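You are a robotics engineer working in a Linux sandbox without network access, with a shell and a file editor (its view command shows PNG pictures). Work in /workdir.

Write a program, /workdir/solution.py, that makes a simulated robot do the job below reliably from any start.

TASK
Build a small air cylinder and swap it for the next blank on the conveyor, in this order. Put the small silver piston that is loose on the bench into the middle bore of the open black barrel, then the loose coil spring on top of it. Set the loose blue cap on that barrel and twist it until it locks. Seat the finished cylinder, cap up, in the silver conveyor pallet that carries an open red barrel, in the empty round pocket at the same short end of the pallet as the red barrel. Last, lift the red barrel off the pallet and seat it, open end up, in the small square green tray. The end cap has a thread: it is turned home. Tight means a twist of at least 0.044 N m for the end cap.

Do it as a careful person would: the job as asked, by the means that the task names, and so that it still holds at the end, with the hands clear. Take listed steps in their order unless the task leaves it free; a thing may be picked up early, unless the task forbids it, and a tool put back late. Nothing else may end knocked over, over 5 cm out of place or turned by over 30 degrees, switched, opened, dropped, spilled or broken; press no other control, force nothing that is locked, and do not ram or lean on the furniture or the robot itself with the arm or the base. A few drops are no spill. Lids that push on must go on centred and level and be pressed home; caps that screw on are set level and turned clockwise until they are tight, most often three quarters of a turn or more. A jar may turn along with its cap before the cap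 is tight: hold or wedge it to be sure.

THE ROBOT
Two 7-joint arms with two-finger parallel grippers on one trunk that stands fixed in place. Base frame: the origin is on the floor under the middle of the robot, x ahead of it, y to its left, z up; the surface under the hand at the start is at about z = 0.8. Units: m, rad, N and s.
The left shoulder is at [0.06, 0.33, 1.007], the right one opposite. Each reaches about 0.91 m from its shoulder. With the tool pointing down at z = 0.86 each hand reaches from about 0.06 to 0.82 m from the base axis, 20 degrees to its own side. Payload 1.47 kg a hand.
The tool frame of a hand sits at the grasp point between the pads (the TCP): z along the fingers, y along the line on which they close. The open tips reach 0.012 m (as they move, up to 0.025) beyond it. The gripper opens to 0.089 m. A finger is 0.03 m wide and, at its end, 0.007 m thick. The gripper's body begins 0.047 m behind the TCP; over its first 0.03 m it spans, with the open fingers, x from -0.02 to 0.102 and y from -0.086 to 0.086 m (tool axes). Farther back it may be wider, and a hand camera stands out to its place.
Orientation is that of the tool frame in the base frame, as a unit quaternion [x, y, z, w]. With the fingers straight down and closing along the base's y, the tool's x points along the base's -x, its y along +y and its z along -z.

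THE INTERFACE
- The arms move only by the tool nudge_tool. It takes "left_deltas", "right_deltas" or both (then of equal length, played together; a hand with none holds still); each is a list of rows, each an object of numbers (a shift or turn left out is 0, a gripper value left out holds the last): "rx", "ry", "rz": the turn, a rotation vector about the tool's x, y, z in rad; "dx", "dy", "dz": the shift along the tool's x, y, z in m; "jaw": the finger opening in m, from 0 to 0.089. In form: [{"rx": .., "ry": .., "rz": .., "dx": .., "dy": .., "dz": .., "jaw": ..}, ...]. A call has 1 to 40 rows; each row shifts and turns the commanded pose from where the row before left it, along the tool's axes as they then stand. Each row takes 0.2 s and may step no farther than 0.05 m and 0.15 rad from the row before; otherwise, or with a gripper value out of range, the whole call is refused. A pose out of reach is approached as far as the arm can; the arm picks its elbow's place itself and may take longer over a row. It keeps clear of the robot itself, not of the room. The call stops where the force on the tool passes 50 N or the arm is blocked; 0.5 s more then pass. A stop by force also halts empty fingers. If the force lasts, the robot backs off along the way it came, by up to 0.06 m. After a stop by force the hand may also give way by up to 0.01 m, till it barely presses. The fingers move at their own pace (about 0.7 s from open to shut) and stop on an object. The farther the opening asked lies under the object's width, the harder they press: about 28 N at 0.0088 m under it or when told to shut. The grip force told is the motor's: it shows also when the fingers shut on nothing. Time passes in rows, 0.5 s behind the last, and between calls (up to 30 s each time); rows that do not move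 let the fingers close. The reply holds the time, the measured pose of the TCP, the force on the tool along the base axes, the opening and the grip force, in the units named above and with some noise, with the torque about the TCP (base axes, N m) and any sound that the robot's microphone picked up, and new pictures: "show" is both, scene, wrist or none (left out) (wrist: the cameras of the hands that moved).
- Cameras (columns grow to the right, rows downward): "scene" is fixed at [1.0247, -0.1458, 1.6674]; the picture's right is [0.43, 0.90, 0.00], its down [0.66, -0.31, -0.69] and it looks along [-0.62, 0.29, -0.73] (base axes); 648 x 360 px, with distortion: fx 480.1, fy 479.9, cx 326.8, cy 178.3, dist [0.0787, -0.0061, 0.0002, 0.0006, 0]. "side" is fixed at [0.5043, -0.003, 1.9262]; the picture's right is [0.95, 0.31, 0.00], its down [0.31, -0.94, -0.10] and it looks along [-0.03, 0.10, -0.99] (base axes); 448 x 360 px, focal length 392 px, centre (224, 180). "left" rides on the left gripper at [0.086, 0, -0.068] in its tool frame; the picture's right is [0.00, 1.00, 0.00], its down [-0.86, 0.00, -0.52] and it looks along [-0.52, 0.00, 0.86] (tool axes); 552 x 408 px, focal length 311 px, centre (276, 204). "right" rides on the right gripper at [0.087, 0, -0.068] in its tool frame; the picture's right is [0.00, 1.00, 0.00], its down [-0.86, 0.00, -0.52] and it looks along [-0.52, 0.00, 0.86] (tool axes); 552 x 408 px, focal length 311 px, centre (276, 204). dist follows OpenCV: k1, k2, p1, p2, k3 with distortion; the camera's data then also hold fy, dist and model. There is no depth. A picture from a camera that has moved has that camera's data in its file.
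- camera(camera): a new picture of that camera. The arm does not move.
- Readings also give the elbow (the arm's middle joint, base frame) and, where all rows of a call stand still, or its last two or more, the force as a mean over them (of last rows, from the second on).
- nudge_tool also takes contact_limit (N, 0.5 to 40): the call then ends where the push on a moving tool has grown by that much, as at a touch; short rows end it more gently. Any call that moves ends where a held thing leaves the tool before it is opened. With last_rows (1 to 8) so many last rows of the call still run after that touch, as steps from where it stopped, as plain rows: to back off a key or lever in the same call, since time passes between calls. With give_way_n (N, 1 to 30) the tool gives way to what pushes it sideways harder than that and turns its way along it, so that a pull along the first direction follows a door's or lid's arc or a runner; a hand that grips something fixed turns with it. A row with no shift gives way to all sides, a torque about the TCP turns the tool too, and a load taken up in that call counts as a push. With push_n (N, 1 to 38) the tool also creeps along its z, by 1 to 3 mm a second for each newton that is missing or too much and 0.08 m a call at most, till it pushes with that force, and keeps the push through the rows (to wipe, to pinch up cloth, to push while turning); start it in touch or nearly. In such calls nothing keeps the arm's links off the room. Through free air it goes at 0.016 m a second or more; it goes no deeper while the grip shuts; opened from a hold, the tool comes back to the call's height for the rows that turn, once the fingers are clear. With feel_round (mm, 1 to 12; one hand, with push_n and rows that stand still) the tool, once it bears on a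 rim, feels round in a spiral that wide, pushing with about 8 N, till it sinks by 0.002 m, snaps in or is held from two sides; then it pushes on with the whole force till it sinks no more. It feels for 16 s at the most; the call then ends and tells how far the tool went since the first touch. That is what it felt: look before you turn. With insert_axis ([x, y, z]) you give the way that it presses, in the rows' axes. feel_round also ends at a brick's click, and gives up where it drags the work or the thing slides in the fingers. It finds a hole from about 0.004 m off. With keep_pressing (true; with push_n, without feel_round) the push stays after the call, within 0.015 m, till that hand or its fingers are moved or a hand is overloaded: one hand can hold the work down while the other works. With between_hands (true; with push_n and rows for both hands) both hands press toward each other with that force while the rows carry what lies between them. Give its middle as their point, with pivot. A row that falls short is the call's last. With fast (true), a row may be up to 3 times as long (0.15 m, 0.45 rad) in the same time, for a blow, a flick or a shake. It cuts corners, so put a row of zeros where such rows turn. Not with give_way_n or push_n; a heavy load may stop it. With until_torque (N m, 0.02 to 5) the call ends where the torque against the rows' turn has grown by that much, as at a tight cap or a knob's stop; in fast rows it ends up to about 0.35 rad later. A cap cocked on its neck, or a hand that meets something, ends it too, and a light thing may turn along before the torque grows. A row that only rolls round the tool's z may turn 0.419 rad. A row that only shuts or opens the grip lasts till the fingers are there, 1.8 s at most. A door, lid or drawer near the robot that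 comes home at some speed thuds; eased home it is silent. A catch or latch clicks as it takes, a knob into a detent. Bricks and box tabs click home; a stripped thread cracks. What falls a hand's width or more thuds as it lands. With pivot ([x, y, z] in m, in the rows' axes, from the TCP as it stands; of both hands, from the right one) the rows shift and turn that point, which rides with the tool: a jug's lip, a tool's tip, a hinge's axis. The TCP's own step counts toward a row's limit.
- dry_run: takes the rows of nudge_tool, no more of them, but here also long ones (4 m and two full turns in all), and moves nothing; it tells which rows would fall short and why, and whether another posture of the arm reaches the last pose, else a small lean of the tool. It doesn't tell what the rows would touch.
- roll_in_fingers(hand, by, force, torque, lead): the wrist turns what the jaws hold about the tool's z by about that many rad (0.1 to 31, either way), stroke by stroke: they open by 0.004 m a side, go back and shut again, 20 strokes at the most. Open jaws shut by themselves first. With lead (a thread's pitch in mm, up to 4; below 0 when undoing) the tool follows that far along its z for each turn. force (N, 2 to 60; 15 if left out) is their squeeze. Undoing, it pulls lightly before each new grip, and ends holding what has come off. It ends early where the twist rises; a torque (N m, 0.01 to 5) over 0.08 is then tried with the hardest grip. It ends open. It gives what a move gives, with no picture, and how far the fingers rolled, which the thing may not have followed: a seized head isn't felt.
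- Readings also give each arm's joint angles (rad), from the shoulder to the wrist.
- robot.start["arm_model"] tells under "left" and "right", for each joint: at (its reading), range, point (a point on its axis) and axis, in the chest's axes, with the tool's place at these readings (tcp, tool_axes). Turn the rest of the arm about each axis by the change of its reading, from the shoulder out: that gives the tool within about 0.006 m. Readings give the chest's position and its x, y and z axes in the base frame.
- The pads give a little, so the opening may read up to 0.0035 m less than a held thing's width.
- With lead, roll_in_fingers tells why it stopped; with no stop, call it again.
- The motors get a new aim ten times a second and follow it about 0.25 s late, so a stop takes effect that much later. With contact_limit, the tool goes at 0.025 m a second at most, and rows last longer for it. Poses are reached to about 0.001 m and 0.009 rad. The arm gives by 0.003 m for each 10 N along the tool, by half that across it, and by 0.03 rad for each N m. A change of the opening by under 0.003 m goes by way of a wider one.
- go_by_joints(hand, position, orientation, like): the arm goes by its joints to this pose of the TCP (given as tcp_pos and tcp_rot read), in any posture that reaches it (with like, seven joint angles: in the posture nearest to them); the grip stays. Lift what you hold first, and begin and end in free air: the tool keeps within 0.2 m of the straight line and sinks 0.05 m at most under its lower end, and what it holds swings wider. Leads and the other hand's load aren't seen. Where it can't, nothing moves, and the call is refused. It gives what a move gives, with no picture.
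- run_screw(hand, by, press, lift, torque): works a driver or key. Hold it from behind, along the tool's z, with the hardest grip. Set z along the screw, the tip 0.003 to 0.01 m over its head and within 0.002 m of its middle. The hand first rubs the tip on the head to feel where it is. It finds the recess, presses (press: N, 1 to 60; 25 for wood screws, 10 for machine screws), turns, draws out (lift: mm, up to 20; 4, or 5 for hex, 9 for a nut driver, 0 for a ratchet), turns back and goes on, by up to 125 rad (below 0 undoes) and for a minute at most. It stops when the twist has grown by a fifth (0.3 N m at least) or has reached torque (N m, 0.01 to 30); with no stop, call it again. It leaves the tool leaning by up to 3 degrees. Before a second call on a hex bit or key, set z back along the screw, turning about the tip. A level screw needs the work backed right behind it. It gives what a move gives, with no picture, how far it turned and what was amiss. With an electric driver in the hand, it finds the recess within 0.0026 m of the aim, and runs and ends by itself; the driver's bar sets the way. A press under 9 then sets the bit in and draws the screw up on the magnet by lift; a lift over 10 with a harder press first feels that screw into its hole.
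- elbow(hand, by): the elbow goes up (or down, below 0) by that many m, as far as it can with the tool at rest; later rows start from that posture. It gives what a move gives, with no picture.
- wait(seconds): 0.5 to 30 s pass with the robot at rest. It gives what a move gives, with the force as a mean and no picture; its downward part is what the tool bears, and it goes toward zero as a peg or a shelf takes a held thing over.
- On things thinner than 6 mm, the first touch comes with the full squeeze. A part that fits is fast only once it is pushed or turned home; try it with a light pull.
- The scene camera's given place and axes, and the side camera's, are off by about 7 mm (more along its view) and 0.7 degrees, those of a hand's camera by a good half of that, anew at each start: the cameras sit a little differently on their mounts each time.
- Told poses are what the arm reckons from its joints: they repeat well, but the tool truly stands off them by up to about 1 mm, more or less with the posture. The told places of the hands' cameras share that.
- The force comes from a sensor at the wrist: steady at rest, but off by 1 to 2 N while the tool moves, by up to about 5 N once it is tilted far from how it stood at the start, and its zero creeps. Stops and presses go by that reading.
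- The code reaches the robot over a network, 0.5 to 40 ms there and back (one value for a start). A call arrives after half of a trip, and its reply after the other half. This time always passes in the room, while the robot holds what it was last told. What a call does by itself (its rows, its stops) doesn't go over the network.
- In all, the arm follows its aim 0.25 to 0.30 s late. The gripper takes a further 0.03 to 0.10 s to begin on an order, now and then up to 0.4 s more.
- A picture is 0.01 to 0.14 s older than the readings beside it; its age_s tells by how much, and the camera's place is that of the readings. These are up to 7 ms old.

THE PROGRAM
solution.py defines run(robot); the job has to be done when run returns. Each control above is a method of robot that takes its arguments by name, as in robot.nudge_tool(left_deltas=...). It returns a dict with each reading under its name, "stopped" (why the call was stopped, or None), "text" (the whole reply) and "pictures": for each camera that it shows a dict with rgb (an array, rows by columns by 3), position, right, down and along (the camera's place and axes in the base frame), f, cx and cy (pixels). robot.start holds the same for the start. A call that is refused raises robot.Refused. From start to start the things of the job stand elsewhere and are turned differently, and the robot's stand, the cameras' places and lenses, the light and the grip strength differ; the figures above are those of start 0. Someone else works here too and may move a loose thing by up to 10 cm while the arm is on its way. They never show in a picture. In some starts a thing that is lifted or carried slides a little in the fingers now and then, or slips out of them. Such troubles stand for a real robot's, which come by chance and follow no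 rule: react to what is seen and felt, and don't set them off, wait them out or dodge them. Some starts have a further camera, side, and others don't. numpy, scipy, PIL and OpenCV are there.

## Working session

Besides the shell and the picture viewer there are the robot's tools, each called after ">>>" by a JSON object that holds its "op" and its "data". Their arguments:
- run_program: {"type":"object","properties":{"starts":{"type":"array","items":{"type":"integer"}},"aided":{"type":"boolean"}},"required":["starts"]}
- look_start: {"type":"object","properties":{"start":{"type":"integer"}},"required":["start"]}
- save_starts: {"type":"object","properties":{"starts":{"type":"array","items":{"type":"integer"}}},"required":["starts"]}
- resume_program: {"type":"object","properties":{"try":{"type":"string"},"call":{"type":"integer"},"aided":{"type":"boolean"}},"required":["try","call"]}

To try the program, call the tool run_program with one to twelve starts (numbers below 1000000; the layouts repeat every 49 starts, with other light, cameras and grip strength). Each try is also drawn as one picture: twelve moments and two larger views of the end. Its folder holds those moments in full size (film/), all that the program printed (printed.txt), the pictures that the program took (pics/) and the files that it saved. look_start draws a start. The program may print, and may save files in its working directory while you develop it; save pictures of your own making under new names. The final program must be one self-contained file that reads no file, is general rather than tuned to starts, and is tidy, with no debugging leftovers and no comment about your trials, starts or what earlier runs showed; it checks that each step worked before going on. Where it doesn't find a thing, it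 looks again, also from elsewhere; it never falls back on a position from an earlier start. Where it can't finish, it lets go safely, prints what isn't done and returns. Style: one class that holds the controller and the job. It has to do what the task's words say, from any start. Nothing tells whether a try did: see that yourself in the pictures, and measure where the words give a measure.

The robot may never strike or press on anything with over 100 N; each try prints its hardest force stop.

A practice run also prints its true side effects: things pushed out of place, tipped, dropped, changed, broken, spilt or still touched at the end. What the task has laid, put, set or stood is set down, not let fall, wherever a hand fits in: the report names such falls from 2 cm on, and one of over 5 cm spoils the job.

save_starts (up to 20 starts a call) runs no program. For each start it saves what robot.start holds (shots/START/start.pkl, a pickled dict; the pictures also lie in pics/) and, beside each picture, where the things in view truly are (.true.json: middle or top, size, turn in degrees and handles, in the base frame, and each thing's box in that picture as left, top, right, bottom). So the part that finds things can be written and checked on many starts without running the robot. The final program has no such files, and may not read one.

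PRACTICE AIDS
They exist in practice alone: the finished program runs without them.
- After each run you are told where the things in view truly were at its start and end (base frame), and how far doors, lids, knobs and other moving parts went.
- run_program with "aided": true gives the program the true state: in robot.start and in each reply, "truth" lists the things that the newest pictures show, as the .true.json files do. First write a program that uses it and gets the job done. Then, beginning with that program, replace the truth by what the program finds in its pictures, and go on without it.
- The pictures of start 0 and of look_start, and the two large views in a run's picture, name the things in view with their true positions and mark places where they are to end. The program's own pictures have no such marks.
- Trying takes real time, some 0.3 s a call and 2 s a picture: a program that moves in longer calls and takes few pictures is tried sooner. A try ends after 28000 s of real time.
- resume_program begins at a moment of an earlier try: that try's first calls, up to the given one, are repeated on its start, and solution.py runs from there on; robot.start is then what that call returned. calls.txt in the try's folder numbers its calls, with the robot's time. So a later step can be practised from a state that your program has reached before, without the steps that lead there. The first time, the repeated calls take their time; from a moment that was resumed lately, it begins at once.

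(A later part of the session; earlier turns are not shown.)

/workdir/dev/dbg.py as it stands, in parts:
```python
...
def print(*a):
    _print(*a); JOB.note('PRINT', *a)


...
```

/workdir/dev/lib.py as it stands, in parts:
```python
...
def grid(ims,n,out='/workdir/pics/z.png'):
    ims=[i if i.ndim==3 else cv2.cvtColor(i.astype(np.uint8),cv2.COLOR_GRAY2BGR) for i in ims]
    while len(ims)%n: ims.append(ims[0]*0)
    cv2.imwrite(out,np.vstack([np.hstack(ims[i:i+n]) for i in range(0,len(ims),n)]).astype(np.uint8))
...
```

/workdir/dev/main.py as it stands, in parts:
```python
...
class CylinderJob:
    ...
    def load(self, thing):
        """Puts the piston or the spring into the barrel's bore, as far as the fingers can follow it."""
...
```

```bash
cd /workdir; cat dev/dbg.py; cat dev/lib.py; cat dev/brief.py; ls runs | tail -12; ls runs/030_start11
```

```text
import pickle, sys
np.set_printoptions(precision=4, suppress=True, linewidth=200)
TRUE = {'piston': 'small piston', 'spring': 'coil spring', 'cap': 'end cap', 'black barrel': 'narrow-bore barrel',
        'cylinder': 'narrow-bore barrel', 'red barrel': 'wide-bore barrel', 'tray': 'green sample tray', 'pocket': 'pallet 07 front left pocket'}
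FITS = []
TRACE = (CYLINDER, BLANK)
_fit, _fit_mount, _print, _fit_toppled, _relief = fit, fit_mount, print, fit_toppled, relief


def fit_toppled(views, thing, *a):
    r = _fit_toppled(views, thing, *a); FITS.append(('lying', round(float(r[1]), 2))); return r


def relief(*a):
    r = _relief(*a); FITS.append(('relief', round(r, 3))); return r


def fit(views, thing, *a, **k):
    r = _fit(views, thing, *a, **k); FITS.append((thing.name, round(float(r[1]), 2))); return r


def fit_mount(*a):
    r = _fit_mount(*a); JOB.note('mount', (r[0] * 1000).round(1), r[1], r[2]); return r


def print(*a):
    _print(*a); JOB.note('PRINT', *a)


def mm(v):
    return (np.array(v) * 1000).round(1)


class Dbg(CylinderJob):
    def __init__(self, robot):
        self.out = open('say.txt', 'w'); self.log = []; self.truth = {}; self.calls = 0; self.aim = np.zeros(3)
        super().__init__(robot)
        self.learn(robot.start)

    def learn(self, r):
        for t in r.get('truth', []) or []:
            k = (t['name'], 'top' in t); old = self.truth.get(k)
            if t.get('centre', [0, 0])[1] < -0.6 and t['centre'][0] > 0.68: continue
            self.truth[k] = t
            if old and t.get('centre', [0])[0] < 0.68 and old.get('centre', [0])[0] < 0.68 and 'pallet' not in t['name'] and 'centre' in t and 'tilt' in t and (np.linalg.norm(np.array(t['centre']) - old['centre']) > 0.004 or abs(t['tilt'] - old['tilt']) > 3):
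                self.note('      NOW', t['name'], t['centre'], 'tilt', t['tilt'], 'was', old['centre'])

    def note(self, *a):
        _print('%6.1f' % self.reading['time_s'], *[np.round(x, 4) if isinstance(x, (float, np.ndarray)) else x for x in a], file=self.out, flush=True)

    def state(self, tag):
        r, h = self.reading, self.hand
        self.note(tag, 'call', self.calls, h, r[h + '_tcp_pos'], 'F', r[h + '_ft_force'], 'jaw', r[h + '_opening'], r[h + '_grasp_force'], (r['stopped'] or '')[:130])

    def nudge(self, rows, **o):
        self.calls += 1
        try:
            return super().nudge(rows, **o)
        finally:
            extra = [l for l in self.reading['text'].split('\n') if l and not l.startswith(('left', 'right', 'time', 'chest', 'stopped', 'stops so far'))]
            st = self.reading['stopped']
            if (st and 'changed by as much' not in st and 'torque grew' not in st) or extra:
                self.state('STOP' if st else 'msg')
                if extra: self.note('   ', extra)

    def look(self):
        self.calls += 1
        r = self.robot.camera(camera=self.hand); self.learn(r)
        pic = r['pictures'][self.hand]
        f, names = sys._getframe(1), []
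        while f and f.f_code.co_name != 'complete':
            if f.f_code.co_name not in names + ['look_at', '<listcomp>', '<genexpr>', '<lambda>', 'find']: names.append(f.f_code.co_name)
            f = f.f_back
        tag = '<'.join(names[:3])
        self.log.append(dict(tag=tag, call=self.calls, hand=self.hand, pic={k: v for k, v in pic.items() if k != 'rgb'}, truth=dict(self.truth), mount=self.mount.get(self.hand), pose=self.pose(),
                             held=self.held and (self.held.thing.name, self.held.point.copy()), jaw=self.reading[self.hand + '_opening']))
        self.note('look', len(self.log) - 1, tag, 'call', self.calls)
        self.view = as_view(pic, self.mount.get(self.hand, np.zeros(6)))
        return self.view

    def off(self, thing, p):
        t = self.truth.get((TRUE[thing.name], False)) or self.truth.get((TRUE[thing.name], True))
        return ('off', mm((p - np.array(t.get('centre') or t['top']))[:2]), 'tilt', t.get('tilt')) if t else ()

    def search(self, thing):
        p = super().search(thing); self.note('   found', thing.name, p, *self.off(thing, p)); return p

    def overview(self, place, swing):
        self.note('   overview of', place, swing); return super().overview(place, swing)

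    def examine(self, thing, place):
        FITS.clear(); p = super().examine(thing, place)
        self.note('   located', thing.name, p, FITS[:4], *(self.off(thing, p) if p is not None else ())); return p

    def identify(self, thing, place):
        FITS.clear(); p = None
        try:
            p = super().identify(thing, place); return p
        finally:
            self.note('   located', thing.name, p, FITS[:4], *(self.off(thing, p) if p is not None else ()))

    def stand_up(self, thing, place, top):
        self.note('   stand up', thing.name, place, np.degrees(np.arctan2(top[1], top[0])).round(), *self.off(thing, place), 'yaw', self.truth.get((TRUE[thing.name], False), {}).get('yaw'))
        super().stand_up(thing, place, top)

    def set_down(self):
        self.state('set down'); super().set_down()

    def way_is_free(self, a, b):
        r = super().way_is_free(a, b); self.log[-1]['ends'] = (a, b); self.note('   way', r, crowding(self.view, a, b)); return r

    def roomiest(self, place, width, swings):
        r = super().roomiest(place, width, swings)
        if r != swings[0]: self.note('   roomiest', r, [round(clutter(self.view, place, width, self.stance(place, s)), 2) for s in swings])
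        return r

    def centre(self, place, axes):
        self.aim = place; n = self.calls; super().centre(place, axes); self.note('   centred in', self.calls - n, mm((self.held_base() - place)[:2]))

    def lower(self, distance, force, step=0.001):
        r = super().lower(distance, force, step)
        if self.held and (r or step == 0.001):
            extra = ()
            if 'truth' in self.robot.start and self.held.thing in TRACE:
                self.look(); t = self.truth.get((TRUE[self.held.thing.name], False))
                extra = ('true-believed', mm(np.array(t['centre']) - self.held_base() - (0.025 if self.held.thing is CYLINDER else self.held.thing.height) / 2 * UP), 'tilt', t['tilt'])
            self.note('   PECK', self.held.thing.name, r, 'z', mm(self.held_base()[2] - BENCH), 'drift', mm((self.held_base() - self.aim)[:2]), 'F', self.reading[self.hand + '_ft_force'], 'call', self.calls, *extra)
        return r

    def touch(self, *a, **k):
        r = super().touch(*a, **k); self.note('   top', r * 1000); return r

    def twist(self, *a):
        r = super().twist(*a); self.note('   twist', np.degrees(r), self.pose()[0], self.reading[self.hand + '_moment']); return r

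    def in_bore(self, thing):
        r = super().in_bore(thing); b = self.places[BARREL.name]
        self.note('   in bore', r, glint(self.view, b, *thing.shows) - glint(self.view, b, 0.0105, 0.023)); return r

    def pick(self, thing):
        super().pick(thing); self.state('PICKED ' + thing.name)

    def complete(self, step):
        self.note('STEP', 'call', self.calls, self.hand); return super().complete(step)

    def save(self):
        pickle.dump(self.log, open('log.pkl', 'wb'))


def run(robot):
    global JOB
    JOB = Dbg(robot)
    try:
        JOB.run()
    except Exception:
        import traceback; JOB.note(traceback.format_exc())
    finally:
        JOB.save()
import pickle,sys,glob,json,warnings,time
exec(open('/workdir/dev/main.py').read())
np.set_printoptions(precision=2,suppress=True,linewidth=200)
TRUE = {'piston': 'small piston', 'spring': 'coil spring', 'cap': 'end cap', 'black barrel': 'narrow-bore barrel',
        'cylinder': 'narrow-bore barrel', 'red barrel': 'wide-bore barrel', 'tray': 'green sample tray', 'pocket': 'pallet 07 front left pocket'}
def V(e,mount=None):
    m=e.get('mount') if mount is None else mount
    return as_view(e['pic'],np.zeros(6) if m is None else m)
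def load(run):
    d=sorted(glob.glob(f'/workdir/runs/*{run}'))[-1]; L=pickle.load(open(d+'/log.pkl','rb'))
    fs=[f for f in sorted(glob.glob(d+'/pics/*.png'),key=lambda f:int(f.split('/')[-1].split('_')[0])) if '/000_' not in f]
    for e,f in zip(L,fs[-len(L):]):
        if 'rgb' not in e['pic']: e['pic']['rgb']=cv2.imread(f)[:,:,::-1].copy()
    return L
def tru(e,name):
    t=e['truth'].get((TRUE.get(name,name),False)); return None if t is None else np.array(t['centre'])
def grid(ims,n,out='/workdir/pics/z.png'):
    ims=[i if i.ndim==3 else cv2.cvtColor(i.astype(np.uint8),cv2.COLOR_GRAY2BGR) for i in ims]
    while len(ims)%n: ims.append(ims[0]*0)
    cv2.imwrite(out,np.vstack([np.hstack(ims[i:i+n]) for i in range(0,len(ims),n)]).astype(np.uint8))
def crop(v,P,w=40,gamma=0.7,size=320,text='',marks=()):
    u=project(v,P); k=size/(2*w)
    M=np.array([[k,0,size/2-k*u[0]],[0,k,size/2-k*u[1]]])
    im=cv2.warpAffine(((v.rgb[:,:,::-1]/255.)**gamma*255).astype(np.uint8),M,(size,size),flags=cv2.INTER_CUBIC)
    for Q in marks:
        for q in project(v,Q): cv2.circle(im,tuple(int(round(x)) for x in M@np.r_[q,1]),0,(0,0,255),-1)
    cv2.putText(im,text,(3,15),0,0.5,(0,255,255),1); return im
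def circ(c,r,z,n=40):
    a=np.linspace(0,2*np.pi,n,endpoint=False); return c+np.c_[r*np.cos(a),r*np.sin(a),0*a+z]
def start_views(s):
    d=pickle.load(open(f'/workdir/shots/{s}/start.pkl','rb'))
    T={}
    for f in glob.glob(f'/workdir/shots/{s}/pics/*.true.json'):
        for t in json.load(open(f))['things']: T[t['name']]=t
    return [V({'pic':d['pictures'][c]}) for c in SIDE],{k:np.array(t.get('centre') or t['top']) for k,t in T.items()}
"""one-paragraph digest of runs: python dev/brief.py 019"""
import sys,glob,re
for d in sorted(glob.glob(f'/workdir/runs/{sys.argv[1]}*'),key=lambda d:(d.split('/')[-1][:3],int(d.split('start')[-1]))):
    T=open(d+'/say.txt').read().split('\n'); out=[]; pecks={}; low=[]
    for l in T:
        if 'PECK' in l: w=l.split('PECK ')[1].split(); pecks.setdefault(w[0],[]).append(re.search(r' z (\S+)',l).group(1))
        if 'PRINT' in l or 'STOP' in l or 'msg' in l or "['" in l or 'Error' in l: out.append(l.strip()[:230])
        if 'NOW' in l and int(l.split('tilt ')[1].split()[0])>3: out.append(l.strip())
        if ' way ' in l and 'PRINT' not in l: pecks.setdefault('way',[]).append(l.split()[-1][:4])
        if '  top ' in l: pecks.setdefault('top',[]).append(l.split()[-1][:4])
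        if 'twist' in l: pecks.setdefault('twist',[]).append(l.split()[2][:4])
        if 'in bore' in l: pecks.setdefault('bore',[]).append(l.split()[-1][:4])
        if 'mount' in l: pecks.setdefault('mount',[]).append(l.split()[-1][:4])
        if 'located' in l and 'None' not in l.split('[(')[0]:
            n,s=max([x for x in re.findall(r"\('([a-z ]+)', ([\d.-]+)\)",l) if x[0] not in('relief','lying')],key=lambda x:float(x[1]))
            if float(s)<(0.33 if n in('piston','spring') else 0.72): low.append(f'{n} {s}')
        m=re.search(r"'relief', ([\d.]+)",l)
        if m and float(m.group(1))>0.03: low.append('relief '+m.group(1))
    print(d.split('/')[-1],sum(' look ' in l for l in T),'pics',' '.join(f"{k}:{','.join(v)}" for k,v in pecks.items()),'LOW',low)
    for l in out[:int(sys.argv[2]) if len(sys.argv)>2 else 8]:
        if 'job is done' not in l and 'that is the' not in l: print('     ',l)
    if 'job is done' not in ''.join(T): print('      ***** FAILED')
026_start15
026_start17
026_start8
027_start11
028_start0
029_start0
030_start11
030_start18
030_start21
030_start26
030_start36
030_start42
calls.txt
film
film.png
log.pkl
pics
printed.txt
say.txt
solution.py
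```

```bash
cd /workdir; cat runs/030_start11/say.txt | cut -c1-220 | tail -90
```

```text
 260.5 look 32 examine<locate<tighten call 183
 260.5    located cylinder [ 0.3429 -0.153   0.8   ] [('cylinder', 1.0)] off [-0.1  0. ] tilt 0
 266.0    top 0.2364
 274.1    twist 48.2621 [ 0.3471 -0.1504  0.8539] [0.01, 0.06, 0.0]
 276.2    twist 1.1899 [ 0.3494 -0.1492  0.8538] [0.0, 0.05, 0.01]
 277.3 STEP call 189 right
 277.3    overview of [0.7302 0.1652 0.9565] 60
 288.3       NOW small piston [0.349, -0.147, 0.813] tilt 0 was [0.342, -0.152, 0.813]
 288.3       NOW coil spring [0.349, -0.147, 0.815] tilt 0 was [0.343, -0.152, 0.815]
 288.3       NOW narrow-bore barrel [0.349, -0.148, 0.812] tilt 0 was [0.343, -0.153, 0.812]
 288.3 look 33 overview<search<use_hand_for call 194
 288.3    found red barrel [0.7113 0.1627 0.9628] off [0.3 4.7] tilt 0
 292.8       NOW end cap [0.349, -0.148, 0.825] tilt 0 was [0.343, -0.153, 0.825]
 292.8 look 34 calibrate<use_hand_for<seat call 197
 295.6 look 35 calibrate<use_hand_for<seat call 200
 298.1 look 36 calibrate<use_hand_for<seat call 202
 300.8 look 37 calibrate<use_hand_for<seat call 204
 302.4 look 38 calibrate<use_hand_for<seat call 206
 302.4 mount [-4.6 -1.8  0.1  2.6  3.3 -4. ] [ 0.3484 -0.1475  0.8   ] 0.9444
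 309.3 look 39 examine<locate<search_pocket call 211
 312.4 look 40 examine<locate<search_pocket call 215
 312.4    located red barrel [0.7102 0.1582 0.9646] [('red barrel', 0.9)] off [-0.8  0.2] tilt 0
 314.7 look 41 search_pocket<bring<seat call 218
 316.4 look 42 examine<locate<bring call 220
 316.4    located pocket [0.7102 0.2248 0.9646] [('pocket', 0.87)] off [-0.8  0.8] tilt None
 322.1 look 43 examine<locate<pick call 224
 322.1    located cylinder [ 0.3487 -0.147   0.8   ] [('cylinder', 1.0)] off [-0.3  1. ] tilt 0
 330.1 PICKED cylinder call 228 left [0.3448, -0.1413, 0.8583] F [0.2, -0.1, -0.3] jaw 0.04 21.9 
 340.4    centred in 3 [-0.1  0.1]
 343.7 look 44 lower<insert<seat call 237
 343.7    PECK cylinder True z 166.0 drift [ 0.4 -0. ] F [0.3, 0.1, 1.0] call 237 true-believed [ 1.4  0.2 -0.5] tilt 3
 348.4 look 45 examine<locate<seat call 242
 349.8 look 46 examine<locate<seat call 244
 349.8    located cylinder [0.7109 0.2251 0.9649] [('cylinder', 1.0)] off [-1.1  0.1] tilt 0
 349.8 STEP call 244 left
 349.8    overview of [ 0.5394 -0.09    0.8   ] 60
 356.1 look 47 overview<search<use_hand_for call 246
 356.1    found tray [ 0.5347 -0.0925  0.8   ] off [-0.3  0.5] tilt 0
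 362.4 look 48 examine<locate<bring call 249
 362.4    located tray [ 0.5336 -0.0924  0.8   ] [('tray', 1.0)] off [-1.4  0.6] tilt 0
 366.2 look 49 examine<locate<pick call 252
 368.8 look 50 examine<locate<pick call 255
 368.8    located red barrel [0.7103 0.1583 0.9646] [('red barrel', 0.92)] off [-0.7  0.3] tilt 0
 368.8    roomiest -30 [0.17, 0.13, 0.23]
 376.9 PICKED red barrel call 259 left [0.706, 0.1639, 1.0228] F [0.3, -0.2, -0.6] jaw 0.0395 21.9 
 383.0 look 51 lower<bring<seat call 264
 383.0    PECK red barrel True z 20.6 drift [-176.6 -316.8] F [0.4, -0.3, 0.8] call 264 true-believed [ -0.5   3.  -10.1] tilt 1
 384.9    centred in 1 [-0.1  0.1]
 387.0 look 52 lower<insert<seat call 268
 387.0    PECK red barrel True z 20.1 drift [0.4 0.3] F [-0.2, -0.3, -0.3] call 268 true-believed [ -1.    4.1 -10.6] tilt 3
 394.7    centred in 6 [-0.1 -0.3]
 396.8 look 53 lower<insert<seat call 277
 396.8    PECK red barrel True z 20.8 drift [-0.3 -0.8] F [0.0, -0.5, 0.8] call 277 true-believed [ -0.9   4.  -10.3] tilt 3
 402.2    centred in 4 [0.1 0. ]
 404.3 look 54 lower<insert<seat call 284
 404.3    PECK red barrel True z 20.7 drift [-0.2  0.8] F [0.3, -0.5, 0.6] call 284 true-believed [ -0.8   3.8 -10.2] tilt 4
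 406.2    centred in 1 [0.2 0. ]
 408.5 look 55 lower<insert<seat call 288
 408.5    PECK red barrel True z 21.0 drift [ 0.3 -0.4] F [0.3, -0.4, 0.7] call 288 true-believed [ -0.6   4.2 -10.5] tilt 3
 413.9    centred in 4 [-0.1 -0.1]
 416.3       NOW wide-bore barrel [0.534, -0.088, 0.821] tilt 7 was [0.532, -0.089, 0.823]
 416.3 look 56 lower<insert<seat call 295
 416.3    PECK red barrel True z 18.7 drift [ 0.5 -0.6] F [0.1, -0.2, -0.1] call 295 true-believed [ -1.4   4.6 -10.2] tilt 7
 419.4    centred in 2 [-0.2  0.1]
 421.7 look 57 lower<insert<seat call 300
 421.7    PECK red barrel True z 19.1 drift [0.8 0.2] F [0.3, -0.4, 0.9] call 300 true-believed [ -1.6   4.8 -10.6] tilt 7
 426.0    centred in 3 [-0.2 -0.1]
 428.9       NOW wide-bore barrel [0.533, -0.091, 0.819] tilt 9 was [0.532, -0.085, 0.821]
 428.9 look 58 lower<insert<seat call 306
 428.9    PECK red barrel True z 17.7 drift [ 0.3 -0.8] F [0.0, -0.5, 0.4] call 306 true-believed [ -1.8   4.7 -11.2] tilt 9
 433.4 look 59 examine<locate<seat call 310
 434.8 look 60 examine<locate<seat call 312
 434.8    located red barrel [ 0.532  -0.0909  0.8078] [('red barrel', 0.62)] off [-1.  -0.9] tilt 9
 436.2 look 61 examine<locate<seat call 314
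 436.2    located tray [ 0.5323 -0.0905  0.8   ] [('tray', 0.86)] off [-1.7  1.5] tilt 0
 436.2 PRINT Trouble: the red barrel does not sit in the tray.
 448.7 look 62 examine<locate<pick call 321
 450.1 look 63 examine<locate<pick call 323
 450.1    located red barrel [ 0.5329 -0.0905  0.8049] [('red barrel', 0.76)] off [-0.1 -0.5] tilt 9
 458.2 PICKED red barrel call 327 right [0.5331, -0.0903, 0.864] F [0.3, -0.1, -0.1] jaw 0.04 22.5 
 465.5    centred in 3 [-0.1  0.1]
 468.6 look 64 lower<insert<seat call 336
 468.6    PECK red barrel True z 4.8 drift [0.6 0.2] F [0.2, 0.1, 1.1] call 336 true-believed [0.1 0.4 2.7] tilt 9
 473.1 look 65 examine<locate<seat call 340
 474.5 look 66 examine<locate<seat call 342
 474.5    located red barrel [ 0.533  -0.0901  0.805 ] [('red barrel', 0.74)] off [ 0.  -0.1] tilt 9
 475.9 look 67 examine<locate<seat call 344
 475.9    located tray [ 0.5339 -0.0916  0.8   ] [('tray', 0.88)] off [-0.1 -0.6] tilt 0
 475.9 STEP call 344 right
 481.6 PRINT The job is done.
```

```bash
cd /workdir; grep -n "PICKED red" runs/030_start36/say.txt; awk '/PICKED cylinder/{f=1} f' runs/030_start36/say.txt | cut -c1-200 | head -90
```

```text
135: 392.3 PICKED red barrel call 267 left [0.7061, 0.1635, 1.0215] F [0.0, -0.8, -0.8] jaw 0.0397 21.7 
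205: 548.8 PICKED red barrel call 400 right [0.3779, -0.1355, 0.8575] F [0.0, -0.3, -0.4] jaw 0.04 22.1 
 342.3 PICKED cylinder call 235 left [0.3737, -0.1338, 0.8589] F [-0.2, -0.9, -0.7] jaw 0.04 21.4 
 350.0    centred in 1 [-0.2 -0.1]
 353.1 look 44 lower<insert<seat call 242
 353.1    PECK cylinder True z 166.0 drift [ 0.5 -0.1] F [-0.6, -1.2, 0.3] call 242 true-believed [ 0.1 -0.8 -0.5] tilt 2
 357.7 look 45 examine<locate<seat call 247
 359.1 look 46 examine<locate<seat call 249
 359.1    located cylinder [0.7114 0.2249 0.9642] [('cylinder', 0.99)] off [-0.6  0.9] tilt 0
 359.1 STEP call 249 left
 359.1    overview of [ 0.5993 -0.1757  0.8   ] 60
 366.9 look 47 overview<search<use_hand_for call 252
 366.9    found tray [ 0.5927 -0.1845  0.8   ] off [ 0.7 -1.5] tilt 0
 378.0 look 48 examine<locate<bring call 257
 378.0    located tray [ 0.5921 -0.1821  0.8   ] [('tray', 1.0)] off [0.1 0.9] tilt 0
 382.0 look 49 examine<locate<pick call 260
 383.4 look 50 examine<locate<pick call 262
 383.4    located red barrel [0.7109 0.1585 0.9629] [('red barrel', 0.86)] off [-0.1  0.5] tilt 0
 383.4    roomiest -30 [0.26, 0.21, 0.32]
 392.3 PICKED red barrel call 267 left [0.7061, 0.1635, 1.0215] F [0.0, -0.8, -0.8] jaw 0.0397 21.7 
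 405.1    centred in 3 [-0.1 -0. ]
 407.4 look 51 lower<insert<seat call 277
 407.4    PECK red barrel True z 9.3 drift [-0.  -0.2] F [-0.1, -0.8, 1.2] call 277 true-believed [-0.1  1.3 -4.8] tilt 1
 412.7    centred in 4 [-0.   0.2]
 414.5 look 52 lower<insert<seat call 284
 414.5    PECK red barrel True z 11.4 drift [ 0.7 -0.4] F [0.0, -0.5, 1.1] call 284 true-believed [-0.5  2.2 -6.9] tilt 2
 419.8    centred in 4 [ 0.1 -0. ]
 421.9 look 53 lower<insert<seat call 291
 421.9    PECK red barrel True z 11.2 drift [ 0.2 -0.5] F [0.0, -0.4, 0.8] call 291 true-believed [-0.7  1.9 -6.7] tilt 1
 427.2    centred in 4 [ 0.1 -0.1]
 429.3 look 54 lower<insert<seat call 298
 429.3    PECK red barrel True z 11.3 drift [ 0.2 -0.6] F [-0.1, -0.9, 1.0] call 298 true-believed [-1.1  2.  -6.8] tilt 2
 434.6    centred in 4 [0.1 0. ]
 436.7 look 55 lower<insert<seat call 305
 436.7    PECK red barrel True z 11.0 drift [0.1 0.2] F [0.1, -0.7, 1.0] call 305 true-believed [-0.5  1.5 -6.5] tilt 1
 439.8    centred in 2 [ 0.1 -0.1]
 441.8 look 56 lower<insert<seat call 310
 441.8    PECK red barrel True z 11.3 drift [-0.  -0.1] F [-0.2, -0.8, 0.7] call 310 true-believed [-0.4  1.7 -6.8] tilt 2
 444.8    centred in 2 [-0.   0.1]
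 447.0       NOW wide-bore barrel [0.593, -0.183, 0.817] tilt 1 was [0.591, -0.178, 0.817]
 447.0 look 57 lower<insert<seat call 315
 447.0    PECK red barrel True z 11.2 drift [ 0.5 -0.2] F [0.0, -0.6, 0.9] call 315 true-believed [-0.3  1.8 -6.7] tilt 1
 451.2    centred in 3 [ 0.1 -0.1]
 453.4 look 58 lower<insert<seat call 321
 453.4    PECK red barrel True z 11.4 drift [ 0.4 -0.6] F [0.0, -1.0, 0.6] call 321 true-believed [-0.6  1.7 -6.9] tilt 2
 457.5    centred in 3 [-0.   0.1]
 459.9 look 59 lower<insert<seat call 327
 459.9    PECK red barrel True z 11.2 drift [ 0.9 -0.4] F [-0.1, -0.8, 1.0] call 327 true-believed [-0.5  1.6 -6.7] tilt 1
 468.5    centred in 7 [-0.2  0.1]
 470.8 look 60 lower<insert<seat call 337
 470.8    PECK red barrel True z 11.2 drift [0.1 0. ] F [0.2, -0.8, 0.6] call 337 true-believed [-0.9  1.9 -6.7] tilt 1
 473.8    centred in 2 [-0. -0.]
 475.9 look 61 lower<insert<seat call 342
 475.9    PECK red barrel True z 11.0 drift [ 0.  -0.2] F [-0.1, -1.0, 0.8] call 342 true-believed [-0.3  1.9 -6.5] tilt 1
 480.0    centred in 3 [0.1 0. ]
 482.3 look 62 lower<insert<seat call 348
 482.3    PECK red barrel True z 10.8 drift [ 0.4 -0. ] F [0.1, -0.8, 0.7] call 348 true-believed [-0.4  1.5 -7.3] tilt 0
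 487.6    centred in 4 [ 0.2 -0. ]
 490.0       NOW wide-bore barrel [0.589, -0.181, 0.817] tilt 1 was [0.593, -0.179, 0.816]
 490.0 look 63 lower<insert<seat call 355
 490.0    PECK red barrel True z 11.1 drift [ 0.7 -0.2] F [0.1, -0.8, 0.7] call 355 true-believed [-1.3  2.  -6.6] tilt 1
 493.0    centred in 2 [-0.1 -0.1]
 495.2       NOW wide-bore barrel [0.594, -0.18, 0.817] tilt 1 was [0.589, -0.181, 0.817]
 495.2 look 64 lower<insert<seat call 360
 495.2    PECK red barrel True z 11.2 drift [ 0.5 -0.2] F [0.0, -0.9, 0.7] call 360 true-believed [-1.1  1.6 -6.7] tilt 1
 499.4    centred in 3 [ 0.1 -0.1]
 500.9       NOW wide-bore barrel [0.59, -0.175, 0.817] tilt 2 was [0.594, -0.18, 0.817]
 500.9       NOW green sample tray [0.59, -0.176, 0.805] tilt 0 was [0.593, -0.18, 0.805]
 500.9 look 65 lower<insert<seat call 366
 500.9    PECK red barrel True z 13.7 drift [ 0.6 -0.2] F [0.2, -1.1, 0.5] call 366 true-believed [-1.6  3.5 -9.2] tilt 2
 506.2    centred in 4 [-0.2 -0.1]
 508.4       NOW wide-bore barrel [0.592, -0.183, 0.817] tilt 1 was [0.59, -0.175, 0.817]
 508.4       NOW green sample tray [0.592, -0.181, 0.805] tilt 0 was [0.59, -0.176, 0.805]
 508.4 look 66 lower<insert<seat call 373
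 508.4    PECK red barrel True z 13.4 drift [ 0.3 -0.4] F [-0.3, -0.8, 0.9] call 373 true-believed [-1.5  3.2 -8.9] tilt 1
 511.4    centred in 2 [-0.2 -0. ]
 513.8       NOW wide-bore barrel [0.591, -0.179, 0.817] tilt 1 was [0.592, -0.183, 0.817]
 513.8 look 67 lower<insert<seat call 378
 513.8    PECK red barrel True z 13.7 drift [ 0.4 -0.6] F [0.0, -1.2, 0.6] call 378 true-believed [-1.5  3.7 -9.2] tilt 1
 514.5 PRINT Trouble: the red barrel did not go into the tray.
 518.8 set down call 383 left [0.3768, -0.1309, 0.8545] F [-0.1, -0.8, -0.2] jaw 0.0397 22.4 
 521.1       NOW wide-bore barrel [0.377, -0.135, 0.813] tilt 0 was [0.591, -0.179, 0.817]
 521.1       NOW relay module [0.453, -0.178, 0.814] tilt 90 was [0.492, -0.175, 0.821]
 521.1 look 68 lower<set_down<put_down call 385
 521.1    PECK red barrel True z 9.5 drift [-215.3   43.4] F [0.2, -1.2, 0.1] call 385 true-believed [ 0.2  3.7 -9. ] tilt 0
 538.5 look 69 examine<locate<bring call 394
 538.5    located tray [ 0.5913 -0.1812  0.8   ] [('tray', 1.0)] off [ 0.3 -0.2] tilt 0
 540.6 look 70 examine<locate<pick call 396
 540.6    located red barrel [ 0.3767 -0.1352  0.8   ] [('red barrel', 0.9)] off [-0.3 -0.2] tilt 0
 548.8 PICKED red barrel call 400 right [0.3779, -0.1355, 0.8575] F [0.0, -0.3, -0.4] jaw 0.04 22.1 
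 555.6    centred in 2 [0. 0.]
 558.8       NOW wide-bore barrel [0.592, -0.181, 0.817] tilt 1 was [0.377, -0.135, 0.812]
```

```bash
cd /workdir; awk '$1>235' runs/030_start21/say.txt | cut -c1-220 | head -130
```

```text
 254.0    top 4.1364
 262.7 STOP call 184 left [0.4151, 0.2701, 0.8577] F [0.0, 0.3, 3.1] jaw 0.0289 0.1 stopped in row 4 (left hand): the force on the tool passed its limit at 50 N (the readings are from after the stop); the commanded
 262.7 PRINT Trouble: the cap slipped out of the fingers.
 265.8 look 38 examine<cap_is_on<set_cap call 188
 265.8    located cylinder [0.4154 0.2696 0.8   ] [('cylinder', 1.0)] off [-0.6 -0.4] tilt 0
 293.5    top 4.2364
 302.5    centred in 1 [-0.2 -0. ]
 304.4    PECK cap True z 24.5 drift [ 0.4 -0. ] F [-0.2, 0.2, -0.2] call 209
 309.2    centred in 3 [-0.1 -0. ]
 311.2    PECK cap True z 23.6 drift [-0.2  0.5] F [-0.1, 0.3, -0.3] call 214
 316.1    centred in 3 [-0.1 -0. ]
 317.9    PECK cap True z 25.6 drift [-0. -0.] F [-0.1, 0.1, 0.3] call 219
 321.6    centred in 2 [ 0.2 -0.1]
 323.1    PECK cap True z 25.8 drift [ 0.2 -0.3] F [-0.3, 0.3, 0.2] call 223
 332.3    centred in 7 [0.2 0.3]
 333.8    PECK cap True z 25.9 drift [-0.1 -0.5] F [-0.2, 0.4, 0.4] call 232
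 339.8    centred in 4 [-0.2 -0.1]
 341.6    PECK cap True z 25.5 drift [ 0.4 -0.2] F [-0.2, 0.0, 0.3] call 238
 345.3    centred in 2 [-0.  -0.2]
 347.8    PECK cap True z 22.2 drift [ 0.6 -0.3] F [0.0, -0.1, 0.4] call 242
 356.4    top 0.8364
 356.4 STEP call 247 left
 358.6       NOW end cap [0.415, 0.271, 0.825] tilt 0 was [0.415, 0.269, 0.829]
 358.6 look 39 examine<locate<tighten call 250
 358.6    located cylinder [0.4148 0.2706 0.8   ] [('cylinder', 1.0)] off [-0.2 -0.4] tilt 0
 365.8    top 0.9364
 373.5    twist 48.0378 [0.4195 0.2699 0.8544] [0.01, -0.07, -0.01]
 375.7    twist 1.2661 [0.4222 0.2697 0.8549] [-0.05, 0.01, 0.0]
 376.8 STEP call 256 left
 376.8    overview of [0.35  0.    0.945] 60
 384.2       NOW small piston [0.423, 0.27, 0.813] tilt 0 was [0.415, 0.271, 0.813]
 384.2       NOW coil spring [0.423, 0.269, 0.815] tilt 0 was [0.415, 0.27, 0.815]
 384.2       NOW narrow-bore barrel [0.424, 0.27, 0.812] tilt 0 was [0.415, 0.271, 0.812]
 384.2 look 40 overview<search<use_hand_for call 260
 384.2    overview of [0.55  0.    0.945] 60
 386.4 look 41 overview<search<use_hand_for call 262
 386.4    overview of [0.35  0.25  0.945] 60
 390.2       NOW end cap [0.424, 0.27, 0.825] tilt 0 was [0.415, 0.271, 0.825]
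 390.2 look 42 overview<search<use_hand_for call 265
 390.2    overview of [0.55  0.25  0.945] 60
 392.5 look 43 overview<search<use_hand_for call 267
 392.5    overview of [ 0.35  -0.3    0.945] 60
 401.4 look 44 overview<search<use_hand_for call 271
 401.4    overview of [ 0.55  -0.3    0.945] 60
 403.6 look 45 overview<search<use_hand_for call 273
 403.6    overview of [0.35  0.5   0.945] 60
 410.2 look 46 overview<search<use_hand_for call 276
 410.2    overview of [0.3911 0.6924 0.9582] 150
 415.5 look 47 overview<search<use_hand_for call 279
 415.5    found red barrel [0.3901 0.6847 0.964 ] off [-0.9 -0.3] tilt 0
 418.9 look 48 examine<locate<search_pocket call 281
 420.4 look 49 examine<locate<search_pocket call 283
 420.4    located red barrel [0.3904 0.6848 0.9652] [('red barrel', 0.85)] off [-0.6 -0.2] tilt 0
 422.1 look 50 search_pocket<bring<seat call 285
 424.0 look 51 examine<locate<bring call 287
 424.0    located pocket [0.3435 0.7318 0.9652] [('pocket', 0.81)] off [-0.5 -0.2] tilt None
 429.8 look 52 examine<locate<pick call 291
 429.8    located cylinder [0.4233 0.2696 0.8   ] [('cylinder', 1.0)] off [-0.7 -0.4] tilt 0
 438.0 PICKED cylinder call 295 left [0.4233, 0.2695, 0.8581] F [-0.1, 0.1, -0.4] jaw 0.04 27.8 
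 447.2    centred in 2 [ 0.1 -0.2]
 448.8       NOW small piston [0.344, 0.733, 0.979] tilt 1 was [0.423, 0.27, 0.813]
 448.8       NOW coil spring [0.344, 0.732, 0.981] tilt 1 was [0.423, 0.269, 0.815]
 448.8       NOW narrow-bore barrel [0.344, 0.732, 0.978] tilt 1 was [0.424, 0.27, 0.812]
 448.8       NOW end cap [0.344, 0.732, 0.99] tilt 1 was [0.424, 0.27, 0.825]
 448.8 look 53 lower<insert<seat call 303
 448.8    PECK cylinder True z 172.7 drift [ 0.2 -0.1] F [0.0, 0.1, 0.0] call 303 true-believed [ 0.3  0.2 -7.2] tilt 1
 451.9    centred in 2 [0.1 0.1]
 453.9 look 54 lower<insert<seat call 308
 453.9    PECK cylinder True z 172.9 drift [-0.   0.2] F [1.1, -0.2, 0.1] call 308 true-believed [ 0.2 -0.1 -7.4] tilt 1
 460.6    centred in 5 [0.2 0. ]
 462.3 look 55 lower<insert<seat call 316
 462.3    PECK cylinder True z 173.3 drift [ 0.3 -0.3] F [-0.6, 1.7, 0.0] call 316 true-believed [-0.5  0.5 -7.8] tilt 2
 471.3    centred in 7 [-0.6 -0.1]
 473.5 look 56 lower<insert<seat call 326
 473.5    PECK cylinder True z 172.6 drift [-0.6  0.2] F [2.7, 1.0, -0.1] call 326 true-believed [ 0.2 -0.3 -7.1] tilt 1
 483.6    centred in 8 [ 1.1 -0.2]
 485.7       NOW small piston [0.346, 0.733, 0.979] tilt 1 was [0.342, 0.732, 0.979]
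 485.7       NOW coil spring [0.346, 0.733, 0.981] tilt 1 was [0.342, 0.732, 0.981]
 485.7       NOW end cap [0.345, 0.732, 0.99] tilt 1 was [0.341, 0.731, 0.99]
 485.7 look 57 lower<insert<seat call 337
 485.7    PECK cylinder True z 173.0 drift [ 1.1 -0. ] F [-2.4, 1.3, 0.0] call 337 true-believed [-0.6  0.5 -7.5] tilt 1
 495.9    centred in 8 [-0.4  0.4]
 497.8       NOW small piston [0.343, 0.734, 0.981] tilt 7 was [0.346, 0.733, 0.979]
 497.8       NOW coil spring [0.343, 0.734, 0.983] tilt 7 was [0.346, 0.733, 0.981]
 497.8       NOW narrow-bore barrel [0.342, 0.733, 0.98] tilt 7 was [0.345, 0.733, 0.978]
 497.8       NOW end cap [0.341, 0.734, 0.992] tilt 7 was [0.345, 0.732, 0.99]
 497.8 look 58 lower<insert<seat call 348
 497.8    PECK cylinder True z 174.8 drift [-0.3  0.1] F [2.1, 2.2, -1.1] call 348 true-believed [ 0.3 -1.1 -7.3] tilt 7
 505.6    centred in 6 [-0.2 -0.1]
 507.0       NOW small piston [0.345, 0.731, 0.983] tilt 2 was [0.343, 0.734, 0.981]
 507.0       NOW coil spring [0.345, 0.731, 0.985] tilt 2 was [0.343, 0.734, 0.983]
 507.0       NOW narrow-bore barrel [0.344, 0.73, 0.982] tilt 2 was [0.342, 0.733, 0.98]
 507.0       NOW end cap [0.345, 0.73, 0.995] tilt 2 was [0.341, 0.734, 0.992]
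 507.0 look 59 lower<insert<seat call 357
 507.0    PECK cylinder True z 176.8 drift [-0.3 -0.3] F [-0.2, 0.1, -0.5] call 357 true-believed [-0.6  0.6 -7.3] tilt 2
 513.6    centred in 5 [ 0.1 -0. ]
 515.2       NOW narrow-bore barrel [0.343, 0.733, 0.985] tilt 3 was [0.344, 0.73, 0.982]
 515.2 look 60 lower<insert<seat call 365
 515.2    PECK cylinder True z 179.7 drift [0.3 0.2] F [-0.3, 0.3, 0.7] call 365 true-believed [-0.8  1.  -7.2] tilt 3
 518.3    centred in 2 [ 0.1 -0.1]
 520.1 look 61 lower<insert<seat call 370
 520.1    PECK cylinder True z 179.5 drift [0.3 0. ] F [0.2, 0.5, 0.7] call 370 true-believed [ 0.   0.8 -7. ] tilt 3
 525.6    centred in 4 [-0.1  0.1]
 527.5 look 62 lower<insert<seat call 377
 527.5    PECK cylinder True z 180.0 drift [0.1 0.4] F [-0.1, 0.1, 0.1] call 377 true-believed [-0.4  1.1 -7.5] tilt 2
 529.4    centred in 1 [-0.1 -0.2]
 531.3 look 63 lower<insert<seat call 381
 531.3    PECK cylinder True z 179.2 drift [-0.3 -0.1] F [-0.2, 0.5, 0.4] call 381 true-believed [ 0.2  0.  -7.7] tilt 2
 535.6    centred in 3 [0.  0.2]
 537.6       NOW small piston [0.344, 0.735, 0.986] tilt 3 was [0.343, 0.731, 0.985]
 537.6       NOW coil spring [0.344, 0.735, 0.988] tilt 3 was [0.343, 0.731, 0.987]
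 537.6       NOW narrow-bore barrel [0.343, 0.734, 0.985] tilt 3 was [0.343, 0.73, 0.984]
 537.6       NOW end cap [0.344, 0.734, 0.997] tilt 3 was [0.343, 0.73, 0.997]
 537.6 look 64 lower<insert<seat call 387
 537.6    PECK cylinder True z 179.6 drift [-0.2  0.2] F [-0.2, 0.0, 0.2] call 387 true-believed [-0.7  0.1 -7.1] tilt 3
 541.9    centred in 3 [ 0.1 -0.2]
 543.8       NOW small piston [0.341, 0.731, 0.986] tilt 2 was [0.344, 0.735, 0.986]
 543.8       NOW coil spring [0.342, 0.731, 0.988] tilt 2 was [0.344, 0.735, 0.988]
 543.8       NOW end cap [0.341, 0.73, 0.997] tilt 2 was [0.344, 0.734, 0.997]
 543.8 look 65 lower<insert<seat call 393
 543.8    PECK cylinder True z 179.8 drift [-0.1 -0.3] F [-0.2, 0.3, -0.1] call 393 true-believed [-0.3  1.  -7.3] tilt 2
 545.8    centred in 1 [-0.2  0. ]
 547.8       NOW small piston [0.346, 0.735, 0.986] tilt 1 was [0.341, 0.731, 0.986]
 547.8       NOW coil spring [0.346, 0.735, 0.988] tilt 1 was [0.342, 0.731, 0.988]
 547.8       NOW narrow-bore barrel [0.345, 0.734, 0.985] tilt 1 was [0.341, 0.731, 0.985]
 547.8       NOW end cap [0.345, 0.734, 0.997] tilt 1 was [0.341, 0.73, 0.997]
 547.8 look 66 lower<insert<seat call 397
 547.8    PECK cylinder True z 179.4 drift [-0.3  0.7] F [-0.2, 0.5, -0.1] call 397 true-believed [-0.4 -0.  -6.9] tilt 1
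 553.2    centred in 4 [-0.  -0.2]
 555.4       NOW small piston [0.341, 0.736, 0.985] tilt 1 was [0.346, 0.735, 0.986]
```

```bash
cd /workdir; sed -n 178,188p runs/030_start21/calls.txt | cut -c1-420; python - <<'E'
import json,glob
T={}
for f in glob.glob('/workdir/shots/*/pics/*.true.json'):
    for t in json.load(open(f))['things']:
        c=t.get('centre') or t.get('top')
        T.setdefault(t['name'],[]).append((c,t.get('size')))
for k,v in T.items():
    print(k,len(v),v[0])
E
```

```text
178 254.0 s nudge_tool
179 254.7 s nudge_tool
180 255.9 s nudge_tool
181 259.1 s nudge_tool
182 260.6 s nudge_tool
183 261.4 s nudge_tool
184 262.7 s nudge_tool
185 263.4 s nudge_tool
186 264.2 s nudge_tool
187 265.8 s nudge_tool
188 265.8 s camera
small piston 196 ([0.535, -0.057, 0.811], [0.016, 0.016, 0.022])
barrel black 196 ([0.425, 0.002, 0.802], [0.017, 0.017])
coil spring 196 ([0.373, 0.028, 0.808], [0.015, 0.015, 0.016])
narrow-bore barrel 196 ([0.425, 0.002, 0.812], [0.04, 0.04, 0.025])
pallet 07 front left pocket 196 ([0.761, 0.274, 0.965], [0.042, 0.042])
wide-bore barrel 196 ([0.761, 0.208, 0.977], [0.04, 0.04, 0.025])
green sample tray 252 ([0.631, -0.143, 0.804], [0.043, 0.043])
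end cap 104 ([0.48, -0.111, 0.804], [0.04, 0.04, 0.008])
relay module 68 ([0.6, -0.014, 0.821], [0.036, 0.028, 0.042])
workpiece pallet 16 ([0.407, 0.677, 0.951], [0.122, 0.178, 0.042])
left data plug 16 ([0.532, 0.478, 0.856], [0.016, 0.046, 0.053])
left data plug front screw 16 ([0.515, 0.531, 0.864], None)
left data plug back screw 4 ([0.549, 0.565, 0.864], None)
```

```bash
cd /workdir/dev; cat > t.py <<'E'
from lib import *
ims=[]
for run,ids in (('030_start11',(44,51,58)),('030_start21',(53,58,60)),('030_start36',(44,51,65))):
    L=load(run)
    for i in ids: ims.append(L[i]['pic']['rgb'][:,:,::-1])
grid(ims,3)
E
python t.py
```

```text
(no output)
```

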